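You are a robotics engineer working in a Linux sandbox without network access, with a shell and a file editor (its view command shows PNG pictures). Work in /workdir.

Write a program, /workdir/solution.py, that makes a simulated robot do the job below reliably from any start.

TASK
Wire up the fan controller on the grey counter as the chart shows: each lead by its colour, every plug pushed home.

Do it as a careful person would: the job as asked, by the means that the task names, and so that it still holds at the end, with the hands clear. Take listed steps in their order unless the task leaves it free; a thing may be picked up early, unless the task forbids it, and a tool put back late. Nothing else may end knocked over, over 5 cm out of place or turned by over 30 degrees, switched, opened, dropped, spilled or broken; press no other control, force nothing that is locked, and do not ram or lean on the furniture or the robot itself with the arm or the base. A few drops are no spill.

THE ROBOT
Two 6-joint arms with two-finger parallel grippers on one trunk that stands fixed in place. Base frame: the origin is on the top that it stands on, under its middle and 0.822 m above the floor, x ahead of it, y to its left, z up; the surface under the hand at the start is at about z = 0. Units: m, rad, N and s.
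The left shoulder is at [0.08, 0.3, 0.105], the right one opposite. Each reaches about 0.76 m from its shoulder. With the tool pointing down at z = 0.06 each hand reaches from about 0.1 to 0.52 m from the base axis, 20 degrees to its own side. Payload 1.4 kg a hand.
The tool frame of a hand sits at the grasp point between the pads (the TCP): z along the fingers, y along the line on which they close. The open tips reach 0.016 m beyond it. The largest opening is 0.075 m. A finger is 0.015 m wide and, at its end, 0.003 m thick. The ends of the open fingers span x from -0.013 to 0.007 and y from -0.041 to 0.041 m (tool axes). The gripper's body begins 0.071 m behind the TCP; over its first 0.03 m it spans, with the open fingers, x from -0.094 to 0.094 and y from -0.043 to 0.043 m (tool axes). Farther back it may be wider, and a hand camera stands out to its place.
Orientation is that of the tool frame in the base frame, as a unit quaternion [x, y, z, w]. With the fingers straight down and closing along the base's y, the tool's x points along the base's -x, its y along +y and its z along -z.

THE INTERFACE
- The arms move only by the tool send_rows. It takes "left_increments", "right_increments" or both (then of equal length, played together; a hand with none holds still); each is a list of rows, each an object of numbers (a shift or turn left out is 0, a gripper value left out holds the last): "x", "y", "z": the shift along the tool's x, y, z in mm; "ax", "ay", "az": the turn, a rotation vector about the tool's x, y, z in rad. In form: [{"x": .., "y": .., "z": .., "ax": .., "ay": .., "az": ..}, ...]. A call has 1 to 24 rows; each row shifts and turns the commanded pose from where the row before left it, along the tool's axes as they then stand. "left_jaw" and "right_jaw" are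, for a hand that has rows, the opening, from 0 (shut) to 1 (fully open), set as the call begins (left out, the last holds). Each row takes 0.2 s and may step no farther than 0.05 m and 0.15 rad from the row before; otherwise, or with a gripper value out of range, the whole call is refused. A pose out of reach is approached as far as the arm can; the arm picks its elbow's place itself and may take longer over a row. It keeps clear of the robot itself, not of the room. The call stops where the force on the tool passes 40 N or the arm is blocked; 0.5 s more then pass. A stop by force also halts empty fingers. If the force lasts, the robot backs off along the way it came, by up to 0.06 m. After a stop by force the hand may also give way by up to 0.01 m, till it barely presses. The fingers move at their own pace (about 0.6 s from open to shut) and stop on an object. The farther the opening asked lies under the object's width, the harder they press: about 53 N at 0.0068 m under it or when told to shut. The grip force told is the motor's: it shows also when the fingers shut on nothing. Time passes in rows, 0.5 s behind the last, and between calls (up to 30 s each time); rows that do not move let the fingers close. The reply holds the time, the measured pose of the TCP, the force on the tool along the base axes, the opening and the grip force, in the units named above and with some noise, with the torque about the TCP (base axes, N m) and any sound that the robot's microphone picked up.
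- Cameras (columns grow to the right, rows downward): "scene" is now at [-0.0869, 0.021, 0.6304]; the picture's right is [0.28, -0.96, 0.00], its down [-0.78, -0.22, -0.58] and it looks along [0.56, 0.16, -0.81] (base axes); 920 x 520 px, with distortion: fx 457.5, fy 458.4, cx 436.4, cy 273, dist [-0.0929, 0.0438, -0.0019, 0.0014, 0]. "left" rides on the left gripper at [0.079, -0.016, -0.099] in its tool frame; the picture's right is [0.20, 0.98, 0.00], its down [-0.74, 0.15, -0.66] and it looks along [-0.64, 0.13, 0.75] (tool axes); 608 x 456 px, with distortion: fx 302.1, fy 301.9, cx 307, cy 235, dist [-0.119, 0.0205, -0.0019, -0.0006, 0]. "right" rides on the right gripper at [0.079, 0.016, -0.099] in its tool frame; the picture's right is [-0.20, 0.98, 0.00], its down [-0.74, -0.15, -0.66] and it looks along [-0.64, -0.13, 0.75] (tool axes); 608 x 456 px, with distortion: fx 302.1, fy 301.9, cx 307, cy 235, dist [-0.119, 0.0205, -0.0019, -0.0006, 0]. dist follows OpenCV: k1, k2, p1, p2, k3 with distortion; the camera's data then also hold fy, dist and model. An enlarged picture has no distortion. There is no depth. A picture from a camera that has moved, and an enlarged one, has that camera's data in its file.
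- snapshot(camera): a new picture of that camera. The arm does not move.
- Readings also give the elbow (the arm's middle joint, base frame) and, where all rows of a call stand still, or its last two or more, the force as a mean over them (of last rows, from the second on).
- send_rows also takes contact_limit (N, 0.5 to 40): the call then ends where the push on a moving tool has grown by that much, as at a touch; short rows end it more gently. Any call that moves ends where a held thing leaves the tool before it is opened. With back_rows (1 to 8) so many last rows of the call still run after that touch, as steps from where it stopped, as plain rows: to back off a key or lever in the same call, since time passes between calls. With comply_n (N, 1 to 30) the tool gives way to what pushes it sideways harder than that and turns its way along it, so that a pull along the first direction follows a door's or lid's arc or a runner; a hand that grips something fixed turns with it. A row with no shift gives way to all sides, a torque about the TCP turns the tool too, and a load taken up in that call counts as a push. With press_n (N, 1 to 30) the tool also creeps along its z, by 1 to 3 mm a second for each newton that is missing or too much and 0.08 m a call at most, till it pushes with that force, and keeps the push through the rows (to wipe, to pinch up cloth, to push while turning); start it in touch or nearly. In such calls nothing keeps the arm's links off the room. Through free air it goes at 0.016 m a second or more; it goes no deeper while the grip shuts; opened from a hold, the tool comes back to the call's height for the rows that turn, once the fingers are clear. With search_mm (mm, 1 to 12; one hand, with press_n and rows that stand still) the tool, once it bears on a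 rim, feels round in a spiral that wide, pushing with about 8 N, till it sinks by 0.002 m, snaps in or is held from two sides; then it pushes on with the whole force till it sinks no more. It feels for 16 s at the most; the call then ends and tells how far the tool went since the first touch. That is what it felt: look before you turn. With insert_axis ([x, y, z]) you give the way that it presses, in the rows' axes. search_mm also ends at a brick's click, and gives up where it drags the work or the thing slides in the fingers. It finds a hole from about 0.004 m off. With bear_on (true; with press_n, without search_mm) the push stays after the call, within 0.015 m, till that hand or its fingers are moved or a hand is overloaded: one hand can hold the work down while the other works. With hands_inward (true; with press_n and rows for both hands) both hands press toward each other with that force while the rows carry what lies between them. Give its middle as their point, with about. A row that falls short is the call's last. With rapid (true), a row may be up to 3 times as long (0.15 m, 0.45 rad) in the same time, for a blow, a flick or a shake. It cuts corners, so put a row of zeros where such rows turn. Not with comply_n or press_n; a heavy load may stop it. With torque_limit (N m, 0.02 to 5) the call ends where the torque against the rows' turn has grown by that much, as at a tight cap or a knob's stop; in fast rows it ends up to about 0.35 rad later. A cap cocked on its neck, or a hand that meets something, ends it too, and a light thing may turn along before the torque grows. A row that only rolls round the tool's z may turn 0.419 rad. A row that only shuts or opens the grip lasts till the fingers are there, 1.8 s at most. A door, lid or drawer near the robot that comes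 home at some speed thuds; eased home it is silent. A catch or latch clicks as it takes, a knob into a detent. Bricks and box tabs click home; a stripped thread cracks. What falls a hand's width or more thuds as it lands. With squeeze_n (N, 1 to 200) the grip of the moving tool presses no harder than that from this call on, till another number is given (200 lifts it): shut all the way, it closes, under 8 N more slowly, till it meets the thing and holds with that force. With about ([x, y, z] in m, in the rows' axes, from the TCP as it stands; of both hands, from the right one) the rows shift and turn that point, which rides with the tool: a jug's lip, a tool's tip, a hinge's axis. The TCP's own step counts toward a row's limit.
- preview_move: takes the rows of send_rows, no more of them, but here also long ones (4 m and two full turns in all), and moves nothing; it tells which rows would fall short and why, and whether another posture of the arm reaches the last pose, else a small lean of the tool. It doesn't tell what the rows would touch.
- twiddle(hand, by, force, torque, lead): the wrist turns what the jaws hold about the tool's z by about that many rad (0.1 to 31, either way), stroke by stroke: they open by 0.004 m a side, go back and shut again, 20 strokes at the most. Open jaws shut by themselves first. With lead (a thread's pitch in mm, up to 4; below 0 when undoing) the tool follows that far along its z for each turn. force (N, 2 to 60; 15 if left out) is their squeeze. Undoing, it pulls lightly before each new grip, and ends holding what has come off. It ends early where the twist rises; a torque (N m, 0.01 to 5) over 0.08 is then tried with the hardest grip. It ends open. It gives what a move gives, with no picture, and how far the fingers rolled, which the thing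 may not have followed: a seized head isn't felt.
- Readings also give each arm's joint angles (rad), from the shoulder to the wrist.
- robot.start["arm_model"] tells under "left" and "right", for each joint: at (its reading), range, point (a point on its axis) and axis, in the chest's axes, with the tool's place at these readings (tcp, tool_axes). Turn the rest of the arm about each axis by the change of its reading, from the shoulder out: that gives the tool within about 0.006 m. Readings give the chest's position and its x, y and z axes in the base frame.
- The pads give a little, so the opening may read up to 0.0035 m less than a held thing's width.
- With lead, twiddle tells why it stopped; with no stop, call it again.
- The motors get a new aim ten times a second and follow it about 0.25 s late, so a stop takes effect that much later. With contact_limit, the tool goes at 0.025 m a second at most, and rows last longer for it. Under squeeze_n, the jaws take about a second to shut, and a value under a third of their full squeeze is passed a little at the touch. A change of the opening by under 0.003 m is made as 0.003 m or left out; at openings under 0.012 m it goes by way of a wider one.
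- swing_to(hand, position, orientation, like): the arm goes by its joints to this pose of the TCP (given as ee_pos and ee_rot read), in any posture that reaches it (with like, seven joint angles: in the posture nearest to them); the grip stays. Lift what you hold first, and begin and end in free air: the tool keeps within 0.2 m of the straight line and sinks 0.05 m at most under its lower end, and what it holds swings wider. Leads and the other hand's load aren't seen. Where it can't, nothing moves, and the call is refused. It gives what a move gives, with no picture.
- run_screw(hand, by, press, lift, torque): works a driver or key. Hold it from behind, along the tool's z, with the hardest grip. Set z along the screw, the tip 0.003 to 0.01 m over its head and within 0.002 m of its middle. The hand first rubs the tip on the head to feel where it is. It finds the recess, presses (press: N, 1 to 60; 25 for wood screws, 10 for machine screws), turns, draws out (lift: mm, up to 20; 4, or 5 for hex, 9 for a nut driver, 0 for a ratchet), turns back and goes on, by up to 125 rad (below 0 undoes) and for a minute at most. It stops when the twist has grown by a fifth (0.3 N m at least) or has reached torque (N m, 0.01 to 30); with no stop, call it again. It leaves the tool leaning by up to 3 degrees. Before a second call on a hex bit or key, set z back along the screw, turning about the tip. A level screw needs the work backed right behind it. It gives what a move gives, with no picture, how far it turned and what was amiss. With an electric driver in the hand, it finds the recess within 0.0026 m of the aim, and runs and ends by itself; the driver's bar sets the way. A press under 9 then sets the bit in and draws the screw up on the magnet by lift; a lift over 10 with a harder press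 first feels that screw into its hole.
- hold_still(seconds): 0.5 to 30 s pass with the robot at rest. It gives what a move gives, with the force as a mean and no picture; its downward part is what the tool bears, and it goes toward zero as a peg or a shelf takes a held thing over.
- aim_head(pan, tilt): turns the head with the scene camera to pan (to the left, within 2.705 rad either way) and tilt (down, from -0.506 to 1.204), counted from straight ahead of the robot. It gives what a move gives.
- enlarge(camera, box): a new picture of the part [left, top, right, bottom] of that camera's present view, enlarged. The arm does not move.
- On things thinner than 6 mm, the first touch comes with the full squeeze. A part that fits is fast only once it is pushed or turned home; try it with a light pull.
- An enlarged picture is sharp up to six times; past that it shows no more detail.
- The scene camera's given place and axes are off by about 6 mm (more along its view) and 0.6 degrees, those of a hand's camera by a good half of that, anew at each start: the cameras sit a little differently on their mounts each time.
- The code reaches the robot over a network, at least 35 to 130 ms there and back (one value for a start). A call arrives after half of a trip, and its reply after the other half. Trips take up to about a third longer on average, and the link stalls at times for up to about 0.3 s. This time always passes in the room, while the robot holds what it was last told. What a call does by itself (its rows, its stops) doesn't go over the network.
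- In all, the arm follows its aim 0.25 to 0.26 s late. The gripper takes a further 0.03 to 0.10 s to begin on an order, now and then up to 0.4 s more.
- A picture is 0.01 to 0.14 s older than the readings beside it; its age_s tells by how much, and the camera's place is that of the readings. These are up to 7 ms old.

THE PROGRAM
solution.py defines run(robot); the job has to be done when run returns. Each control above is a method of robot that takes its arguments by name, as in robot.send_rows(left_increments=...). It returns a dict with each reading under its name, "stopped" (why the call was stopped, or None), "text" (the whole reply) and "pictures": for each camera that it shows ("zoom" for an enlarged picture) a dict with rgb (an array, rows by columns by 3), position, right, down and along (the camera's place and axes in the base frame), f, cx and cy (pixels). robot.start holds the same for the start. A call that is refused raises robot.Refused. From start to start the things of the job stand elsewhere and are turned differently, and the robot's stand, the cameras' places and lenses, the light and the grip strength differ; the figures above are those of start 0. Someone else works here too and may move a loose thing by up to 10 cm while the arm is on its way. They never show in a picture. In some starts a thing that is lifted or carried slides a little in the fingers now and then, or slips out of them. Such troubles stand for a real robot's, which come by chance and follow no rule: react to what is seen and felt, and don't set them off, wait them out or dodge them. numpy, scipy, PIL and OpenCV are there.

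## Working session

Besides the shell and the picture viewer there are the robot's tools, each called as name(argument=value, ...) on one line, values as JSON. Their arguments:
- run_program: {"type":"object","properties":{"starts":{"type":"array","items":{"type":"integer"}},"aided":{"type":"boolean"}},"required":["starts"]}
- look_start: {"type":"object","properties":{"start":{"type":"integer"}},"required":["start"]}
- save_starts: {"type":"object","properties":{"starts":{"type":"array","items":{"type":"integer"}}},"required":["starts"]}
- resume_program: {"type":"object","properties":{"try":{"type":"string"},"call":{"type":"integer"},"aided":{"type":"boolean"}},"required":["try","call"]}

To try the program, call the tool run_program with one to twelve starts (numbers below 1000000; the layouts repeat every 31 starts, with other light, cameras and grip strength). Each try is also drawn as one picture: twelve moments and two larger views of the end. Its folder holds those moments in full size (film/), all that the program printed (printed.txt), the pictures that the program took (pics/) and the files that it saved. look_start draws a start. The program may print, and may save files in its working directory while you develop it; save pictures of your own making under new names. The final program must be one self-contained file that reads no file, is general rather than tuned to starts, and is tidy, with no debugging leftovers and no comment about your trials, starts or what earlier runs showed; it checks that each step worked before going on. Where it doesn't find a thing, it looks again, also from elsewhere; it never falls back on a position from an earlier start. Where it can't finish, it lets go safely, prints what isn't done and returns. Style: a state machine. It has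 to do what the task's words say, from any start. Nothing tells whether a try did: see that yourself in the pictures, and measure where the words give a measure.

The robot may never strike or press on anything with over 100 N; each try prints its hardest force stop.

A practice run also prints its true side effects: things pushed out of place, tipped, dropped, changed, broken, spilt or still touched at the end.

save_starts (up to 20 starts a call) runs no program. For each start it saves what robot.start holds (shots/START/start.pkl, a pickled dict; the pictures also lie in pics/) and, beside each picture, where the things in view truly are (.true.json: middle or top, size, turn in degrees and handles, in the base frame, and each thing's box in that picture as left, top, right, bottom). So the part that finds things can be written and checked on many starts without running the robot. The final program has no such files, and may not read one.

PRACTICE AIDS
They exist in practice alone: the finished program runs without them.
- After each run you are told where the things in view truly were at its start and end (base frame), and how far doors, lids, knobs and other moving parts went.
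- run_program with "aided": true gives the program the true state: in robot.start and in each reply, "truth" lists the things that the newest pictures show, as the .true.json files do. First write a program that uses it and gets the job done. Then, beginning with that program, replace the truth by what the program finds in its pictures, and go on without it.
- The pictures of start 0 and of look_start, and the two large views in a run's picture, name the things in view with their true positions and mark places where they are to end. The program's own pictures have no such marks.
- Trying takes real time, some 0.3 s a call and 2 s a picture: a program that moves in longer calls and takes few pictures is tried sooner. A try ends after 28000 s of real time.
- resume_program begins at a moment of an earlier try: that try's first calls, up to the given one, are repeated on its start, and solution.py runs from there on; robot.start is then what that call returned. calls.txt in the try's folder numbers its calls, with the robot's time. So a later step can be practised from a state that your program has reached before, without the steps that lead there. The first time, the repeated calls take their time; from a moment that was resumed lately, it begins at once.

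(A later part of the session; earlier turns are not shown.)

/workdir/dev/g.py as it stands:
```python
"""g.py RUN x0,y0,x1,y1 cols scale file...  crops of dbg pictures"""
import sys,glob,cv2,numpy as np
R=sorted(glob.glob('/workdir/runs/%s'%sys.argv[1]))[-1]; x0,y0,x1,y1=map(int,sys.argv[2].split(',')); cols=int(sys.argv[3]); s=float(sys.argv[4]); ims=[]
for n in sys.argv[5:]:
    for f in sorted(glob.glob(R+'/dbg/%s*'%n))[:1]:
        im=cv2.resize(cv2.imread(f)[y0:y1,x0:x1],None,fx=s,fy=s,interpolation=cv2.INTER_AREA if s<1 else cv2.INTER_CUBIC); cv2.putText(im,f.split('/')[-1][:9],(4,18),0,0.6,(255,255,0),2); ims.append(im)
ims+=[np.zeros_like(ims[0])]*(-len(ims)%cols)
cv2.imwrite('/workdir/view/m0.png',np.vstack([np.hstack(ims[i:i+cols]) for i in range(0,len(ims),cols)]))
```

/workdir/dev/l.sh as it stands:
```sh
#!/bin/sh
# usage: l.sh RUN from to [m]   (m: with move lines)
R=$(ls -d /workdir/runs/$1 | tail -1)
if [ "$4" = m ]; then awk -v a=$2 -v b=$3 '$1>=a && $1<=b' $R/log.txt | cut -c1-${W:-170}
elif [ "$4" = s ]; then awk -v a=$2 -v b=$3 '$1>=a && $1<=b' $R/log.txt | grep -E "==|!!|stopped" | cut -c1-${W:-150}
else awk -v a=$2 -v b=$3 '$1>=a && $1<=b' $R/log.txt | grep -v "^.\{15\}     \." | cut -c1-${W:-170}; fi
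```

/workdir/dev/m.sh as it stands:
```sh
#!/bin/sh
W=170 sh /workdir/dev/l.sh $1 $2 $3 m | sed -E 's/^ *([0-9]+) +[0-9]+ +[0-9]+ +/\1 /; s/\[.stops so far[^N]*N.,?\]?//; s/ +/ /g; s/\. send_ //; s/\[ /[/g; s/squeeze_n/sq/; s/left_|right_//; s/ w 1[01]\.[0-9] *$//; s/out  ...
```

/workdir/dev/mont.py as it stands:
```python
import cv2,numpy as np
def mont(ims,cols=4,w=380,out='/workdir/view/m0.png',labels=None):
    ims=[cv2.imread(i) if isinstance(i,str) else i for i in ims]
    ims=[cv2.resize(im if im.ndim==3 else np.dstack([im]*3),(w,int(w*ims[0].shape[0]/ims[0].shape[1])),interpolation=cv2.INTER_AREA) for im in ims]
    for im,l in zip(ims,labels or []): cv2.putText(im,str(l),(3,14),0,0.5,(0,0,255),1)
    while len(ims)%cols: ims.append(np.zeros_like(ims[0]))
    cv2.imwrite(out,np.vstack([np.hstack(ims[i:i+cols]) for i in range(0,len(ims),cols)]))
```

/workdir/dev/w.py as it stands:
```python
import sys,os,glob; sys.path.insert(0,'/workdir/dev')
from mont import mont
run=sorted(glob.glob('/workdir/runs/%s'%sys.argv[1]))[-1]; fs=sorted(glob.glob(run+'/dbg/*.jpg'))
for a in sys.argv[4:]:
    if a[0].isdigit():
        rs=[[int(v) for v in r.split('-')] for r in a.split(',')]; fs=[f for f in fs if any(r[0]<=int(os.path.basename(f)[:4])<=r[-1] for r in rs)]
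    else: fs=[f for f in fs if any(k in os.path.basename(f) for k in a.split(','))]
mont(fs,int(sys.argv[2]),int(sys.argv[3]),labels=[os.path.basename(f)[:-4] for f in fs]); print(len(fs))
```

```bash
cd /workdir && sh dev/sum.sh 065_start113; sh dev/sum.sh 065_start124; grep -n "== confirm yellow" runs/065_start113/log.txt; python dev/g.py 065_start115 300,0,1400,800 3 0.5 $(ls runs/065_start115/dbg | grep scene | sed -n '4,12p' | sed 's/ene.jpg//')
```

```text
20 whi con.ALA R (414,-47) c0.29 t-14 F ->(200,-100)@119
52 whi con.ALA R (460,-38) c0.35 t-14 F ->(175,-100)@165
88 red con.POW R (162,61) c1.05 t0 ->(200,-175)@-75
122 red con.POW L (204,50) c0.63 t13 22/-4/73 24/-5/42 24/-4/41 24/-4/32 c OK
244 red bat.POW R (217,-181) c1.19 t2 21/0/86 20/-1/41 c OK
318 blu con.FAN L (163,194) c1.22 t32 22/-5/53 25/-5/16 c OK
401 blu blo.FAN L (184,210) c1.47 t23 [stop420] !fingers do not get down round pl
432 blu blo.FAN L (188,186) c0.95 t13 21/-1/65 22/-3/38 c OK
504 whi con.ALA L (177,-103) c1.17 t2 18/0/79 19/-2/44 22/-6/21 c OK
601 whi buz.ALA L (244,-28) c1.41 t-29 ->(200,-50)@-149
632 whi buz.ALA L (204,-47) c1.07 t13 [stop643] !fingers do not get down round pl
658 whi buz.ALA L (204,-47) c1.48 t2 [stop664] [stop668] [stop672] !fingers do not get down round pl
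683 whi buz.ALA R (198,-38) c1.82 t0 ->(200,50)@165
716 whi buz.ALA L (198,57) c1.02 t2 23/1/72 27/3/116 !plug cannot be stood up in finge
775 whi buz.ALA L (293,371) c0.84 t13 21/-6/74 24/-5/38 c OK
850 gre con.MEA R (281,-52) c1.20 t29 ->(250,-50)@105
881 gre con.MEA L (244,-51) c0.85 t2 19/-3/78 21/-3/43 24/-9/18 c OK
979 gre hub.MEA L (308,-37) c1.54 t29 F ->(225,-50)@-149
1013 gre hub.MEA L (230,-57) c1.22 t2 23/-2/88 25/-4/45 26/-6/27 c OK
1123 yel con.PIT L (359,327) c0.96 t29 ->(225,300)@-120
1157 yel con.PIT L (400,328) c0.49 t32 23/-4/53 26/-6/18 c c w 19/-3/85 21/-7/52 24/-7/22 c c c OK
1414 yel hub.PIT L (247,292) c0.81 t23 22/-6/62 25/-6/28 c OK
1492 ora bat.LIG R (328,-95) c0.99 t14 ->(200,-150)@150
1523 ora bat.LIG R (373,-93) c0.56 t32 20/-3/56 21/-4/35 c OK
1603 ora gri.LIG R (271,-174) c0.77 t23 20/-3/66 21/-6/36 c OK

20 whi con.ALA R (401,-124) c0.29 t14 ->(150,-150)@150
51 whi con.ALA R (447,-125) c1.88 t0 F ->(225,-350)@-75
87 red con.POW L (231,33) c0.97 t0 F ->(125,-75)@-105
117 red con.POW R (283,26) c0.45 t23 20/-6/62 22/-6/38 c OK
193 red bat.POW R (153,-41) c0.96 t13 20/-2/77 22/-4/39 c OK
270 blu con.FAN L (226,330) c0.73 t32 21/-6/57 23/-6/23 c OK
341 blu blo.FAN L (221,304) c0.98 t13 22/-2/58 21/1/39 c OK
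420 whi con.ALA L (154,-148) c1.36 t-14 ->(125,-100)@75
453 whi con.ALA R (292,-359) c1.97 t0 F ->(225,0)@90
485 whi con.ALA L (224,3) c0.72 t2 21/-1/88 22/-4/60 24/-6/26 c OK
584 whi buz.ALA L (230,13) c1.38 t14 F ->(200,-25)@-149
618 whi buz.ALA L (203,-28) c1.07 t2 19/4/74 18/-0/45 18/-2/26 c w OK
740 gre con.MEA L (246,-65) c0.86 t2
743 gre con.MEA L (246,-65) c1.32 t0 ->(200,50)@105
775 gre con.MEA L (204,50) c0.68 t13 20/-4/74 23/-5/42 24/-6/24 c OK
880 gre hub.MEA L (195,44) c1.09 t13 20/-2/70 22/-2/45 22/-3/22 c OK
985 yel con.PIT L (362,356) c0.97 t14 ->(225,325)@-120
1015 yel con.PIT L (404,369) c0.56 t32 20/-6/58 23/-6/23 c OK
1086 yel hub.PIT L (224,319) c0.81 t23 22/-4/62 26/-7/27 c w OK
1178 ora bat.LIG R (323,-104) c0.97 t14 ->(200,-175)@150
1210 ora bat.LIG R (367,-103) c0.54 t32 20/-4/56 21/-5/32 c OK
1288 ora gri.LIG R (242,-187) c0.78 t23 19/-6/67 21/-7/48 21/-6/47 22/-6/41 c c !socket is not seen under plug
1417 ora gri.LIG R (409,-317) c0.51 t32 24/-6/55 25/-4/44 25/-5/44 25/-4/44 25/-4/44 25/-4/44 !plug cannot be stood up in finge
1572 ora gri.LIG R (355,-198) c0.63 t23 21/-4/64 22/-5/42 c w 22/-6/46 23/-6/40 c w OK
1488:1218 1722 1635 == confirm yellow controller PIT left
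1651:1332 1873 1790 == confirm yellow controller PIT left
1703:1367 1929 1846 == confirm yellow controller PIT left
1758:1404 1992 1911 == confirm yellow controller PIT left
1860:1481 2099 2009 == confirm yellow hub PIT left
```

View /workdir/view/m0.png

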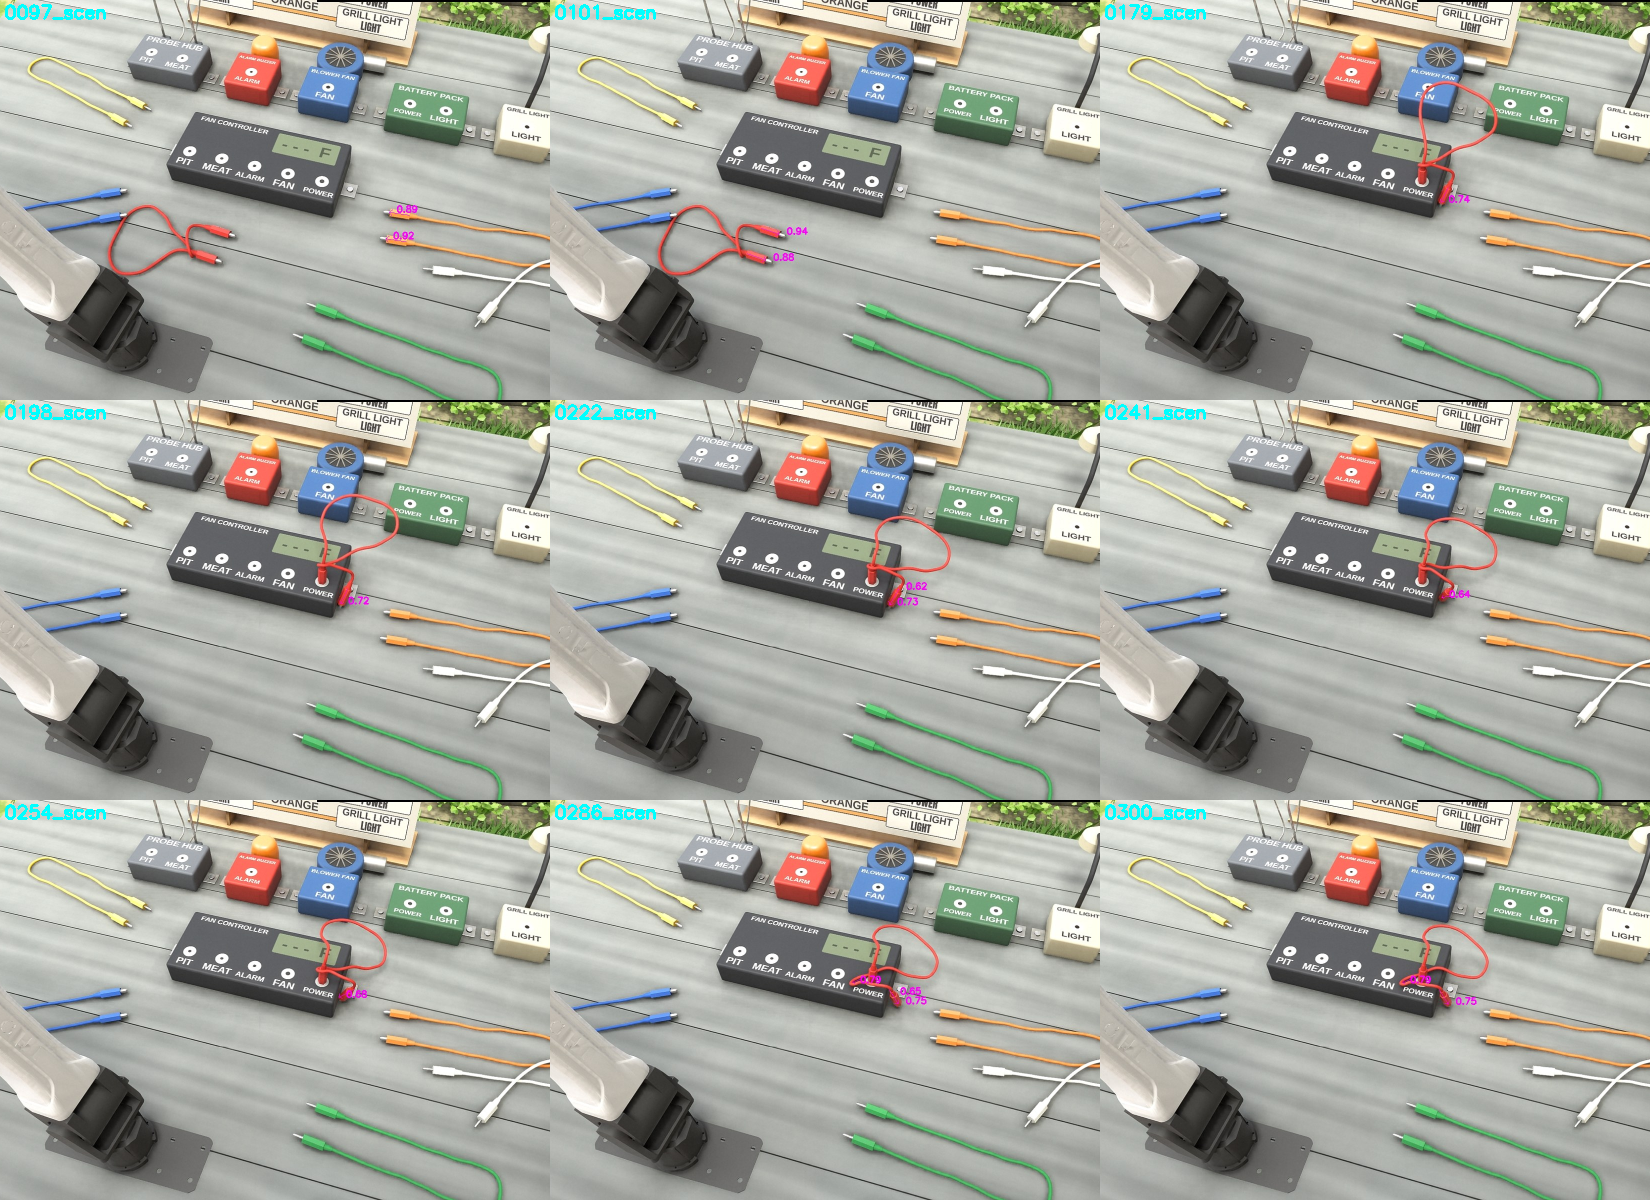

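```bash
cd /workdir && python dev/w.py 065_start113 5 320 1180-1410 held; sh dev/m.sh 065_start113 1205 1245 | cut -c1-140
```

```text
50
1205 held 1.10 [25.3 -5.3 0.1] [18.9 -0.2 -7.1]
1205 ring 0.65 moved [-0.2 -0.3 -0.1] to_hole [0.4 -0.1 -3.5] plug [0.2 -1.6]
1205 == enter yellow controller PIT left
1206 l 3 p [330.9 221.3 94.2] F [1.3 0.5 0.7]
1207 l 2 p [331.7 221. 92.9] F [-0.8 0.1 1.2]
1208 l 2 p [331.5 221.4 90.8] F [-0.2 -0.3 3.7]
1209 l 2 p [331.5 220.9 89.9] F [-0.3 -0.4 5.5]
1210 held 1.05 [25.2 -5.3 0.1] [18.8 -0.1 -7. ]
1210 ring 0.52 moved [-0. -0. -0.4] to_hole [-0.6 -0.5 5. ] plug [-0.2 -1.8]
1210 sunk [4.3 0.1] F 5.4 travel 10.5 
1211 l 5 p [331.1 221.2 87.1] F [1.3 -0.6 5.1]
1212 l 2 p [331.1 221.8 86.1] F [1.2 -0.3 7. ]
1213 l 3 p [330.6 221.3 85.1] F [0.4 0.7 9.8]
1214 l 3 p [330.1 221.4 84. ] F [-0.1 -0.7 13.2]
1215 held 0.55 [25.1 -5.4 0.1] [16.5 0.2 -6.9]
1215 held 0.59 [20.8 -2.8 -0.1] [0.3 1.8 -5.9]
1215 ring 0.45 moved [-0.9 0.4 -1. ] to_hole [-1.6 -1.4 9.5] plug [-2.1 -3. ]
1215 sunk [8. 0.] F 13.1 travel 18.5 
1215 == push yellow controller PIT left
1216 l 3 p [329.3 221.7 81.4] F [2.3 0.3 8.9]
1217 l 3 p [330.3 221.4 79.8] F [-0.5 -0.4 12.2] w 10.6 ['heard: snap']
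1218 l 3 p [329.6 221.1 79.1] F [0.1 0. 17.8]
1218 == confirm yellow controller PIT left
1219 l 9 p [332.5 222. 81.2] F [-0.9 0.8 -5.8]
1220 held 0.39 [25.1 -5.1 0. ] [18.7 -0.1 -7. ]
1220 held 0.64 [24.9 -5.7 0.2] [4.9 2.1 -5.3]
1220 ring 0.44 moved [-1.4 -0.9 -0.2] to_hole [-1.7 -1.7 13.8] plug [-1.7 -3.4]
1220 sunk [12.4 0.1] F -5.9 travel 15.6 snap
1220 == sweep yellow controller PIT left
1221 l 9 p [333.3 221.1 105.2] F [-0.1 0.6 -1.8] w 10.6 ['heard: pop']
1222 l 10 p [357.5 241.2 94.3] F [-3.2 -0.2 1.5]
1223 l 4 p [333.2 220.7 102. ] F [1.9 0.1 0.1]
1224 l 9 p [304.8 201.4 96.1] F [-0.3 -0.2 -0.2]
1225 l 4 p [331.4 223.2 102.3] F [-1. -0.4 -0.8]
1226 l 9 p [348. 192.8 94.6] F [-0.9 -0.3 -1.5]
1227 l 4 p [334.8 220.6 103.7] F [2.4 -0.6 -0.2]
1228 l 9 p [314.5 252.9 96. ] F [1.9 -0.6 1.3]
1229 l 4 p [333.2 220.4 102.7] F [-1.7 0.4 -0.9]
1230 l 3 p [333. 219.6 122.5] F [0.5 0.4 -0.3]
1231 held 1.01 [25. -5.2 -0. ] [19.2 -0.2 -7.5]
1231 == carry yellow controller PIT left
1232 l 8 p [321.5 223.6 126.3] F [-0.9 0.4 -1.4]
1233 l 6 p [318.7 223.4 114.4] F [0.5 -1. -0.3]
1234 held 0.94 [25. -5.2 0.1] [19.1 -0.5 -6.8]
1234 ring 0.57 moved [27.1 8.6 2.4] to_hole [29.5 3.5 -20.4] plug [-7.6 -4.4]
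1235 held 1.05 [24.7 -5. 0. ] [19.4 -0.3 -7.3]
1235 == aim yellow controller PIT left
1236 l 15 p [354. 230.3 104.4] F [0.2 0.9 0.6]
1237 held 1.12 [24.6 -4.9 0. ] [19.5 -0.3 -7.5]
1237 ring 0.43 moved [-4.3 -1.2 -9.6] to_hole [-3.2 -0.5 -18.6] plug [0.2 -0. ]
1238 l 7 p [350.9 229.9 94.5] F [0.2 0.3 0.7]
1239 held 1.08 [24.6 -4.9 0. ] [19.4 -0.3 -7.4]
1239 ring 0.44 moved [0.1 0.3 -1.8] to_hole [-0. 0.3 -10.4] plug [0.2 0.1]
1240 l 6 p [349.5 230.4 90.5] F [1.1 -0.4 13. ]
1241 held 1.08 [24.6 -4.9 0. ] [19.4 -0.3 -7.4]
1241 ring 0.39 moved [-0.1 0.7 -1.4] to_hole [1. 0.5 -7.9] plug [-0.1 0.2]
1242 l 7 p [349.7 230.3 89.5] F [0.6 0.4 20.9]
1243 held 1.09 [24.6 -4.8 0.1] [19.6 -0.4 -7.1]
1243 ring 0.40 moved [0.1 0. -1.1] to_hole [1.1 0.7 -8. ] plug [0.1 0.3]
1244 l 7 p [348.7 231.5 87.3] F [-0.3 0.2 25.1]
1245 held 1.09 [24.7 -4.7 -0. ] [19.5 -0.2 -7.3]
1245 ring 0.38 moved [-1.5 1.2 -2.2] to_hole [0.9 0.7 -7.9] plug [0.4 0. ]
```

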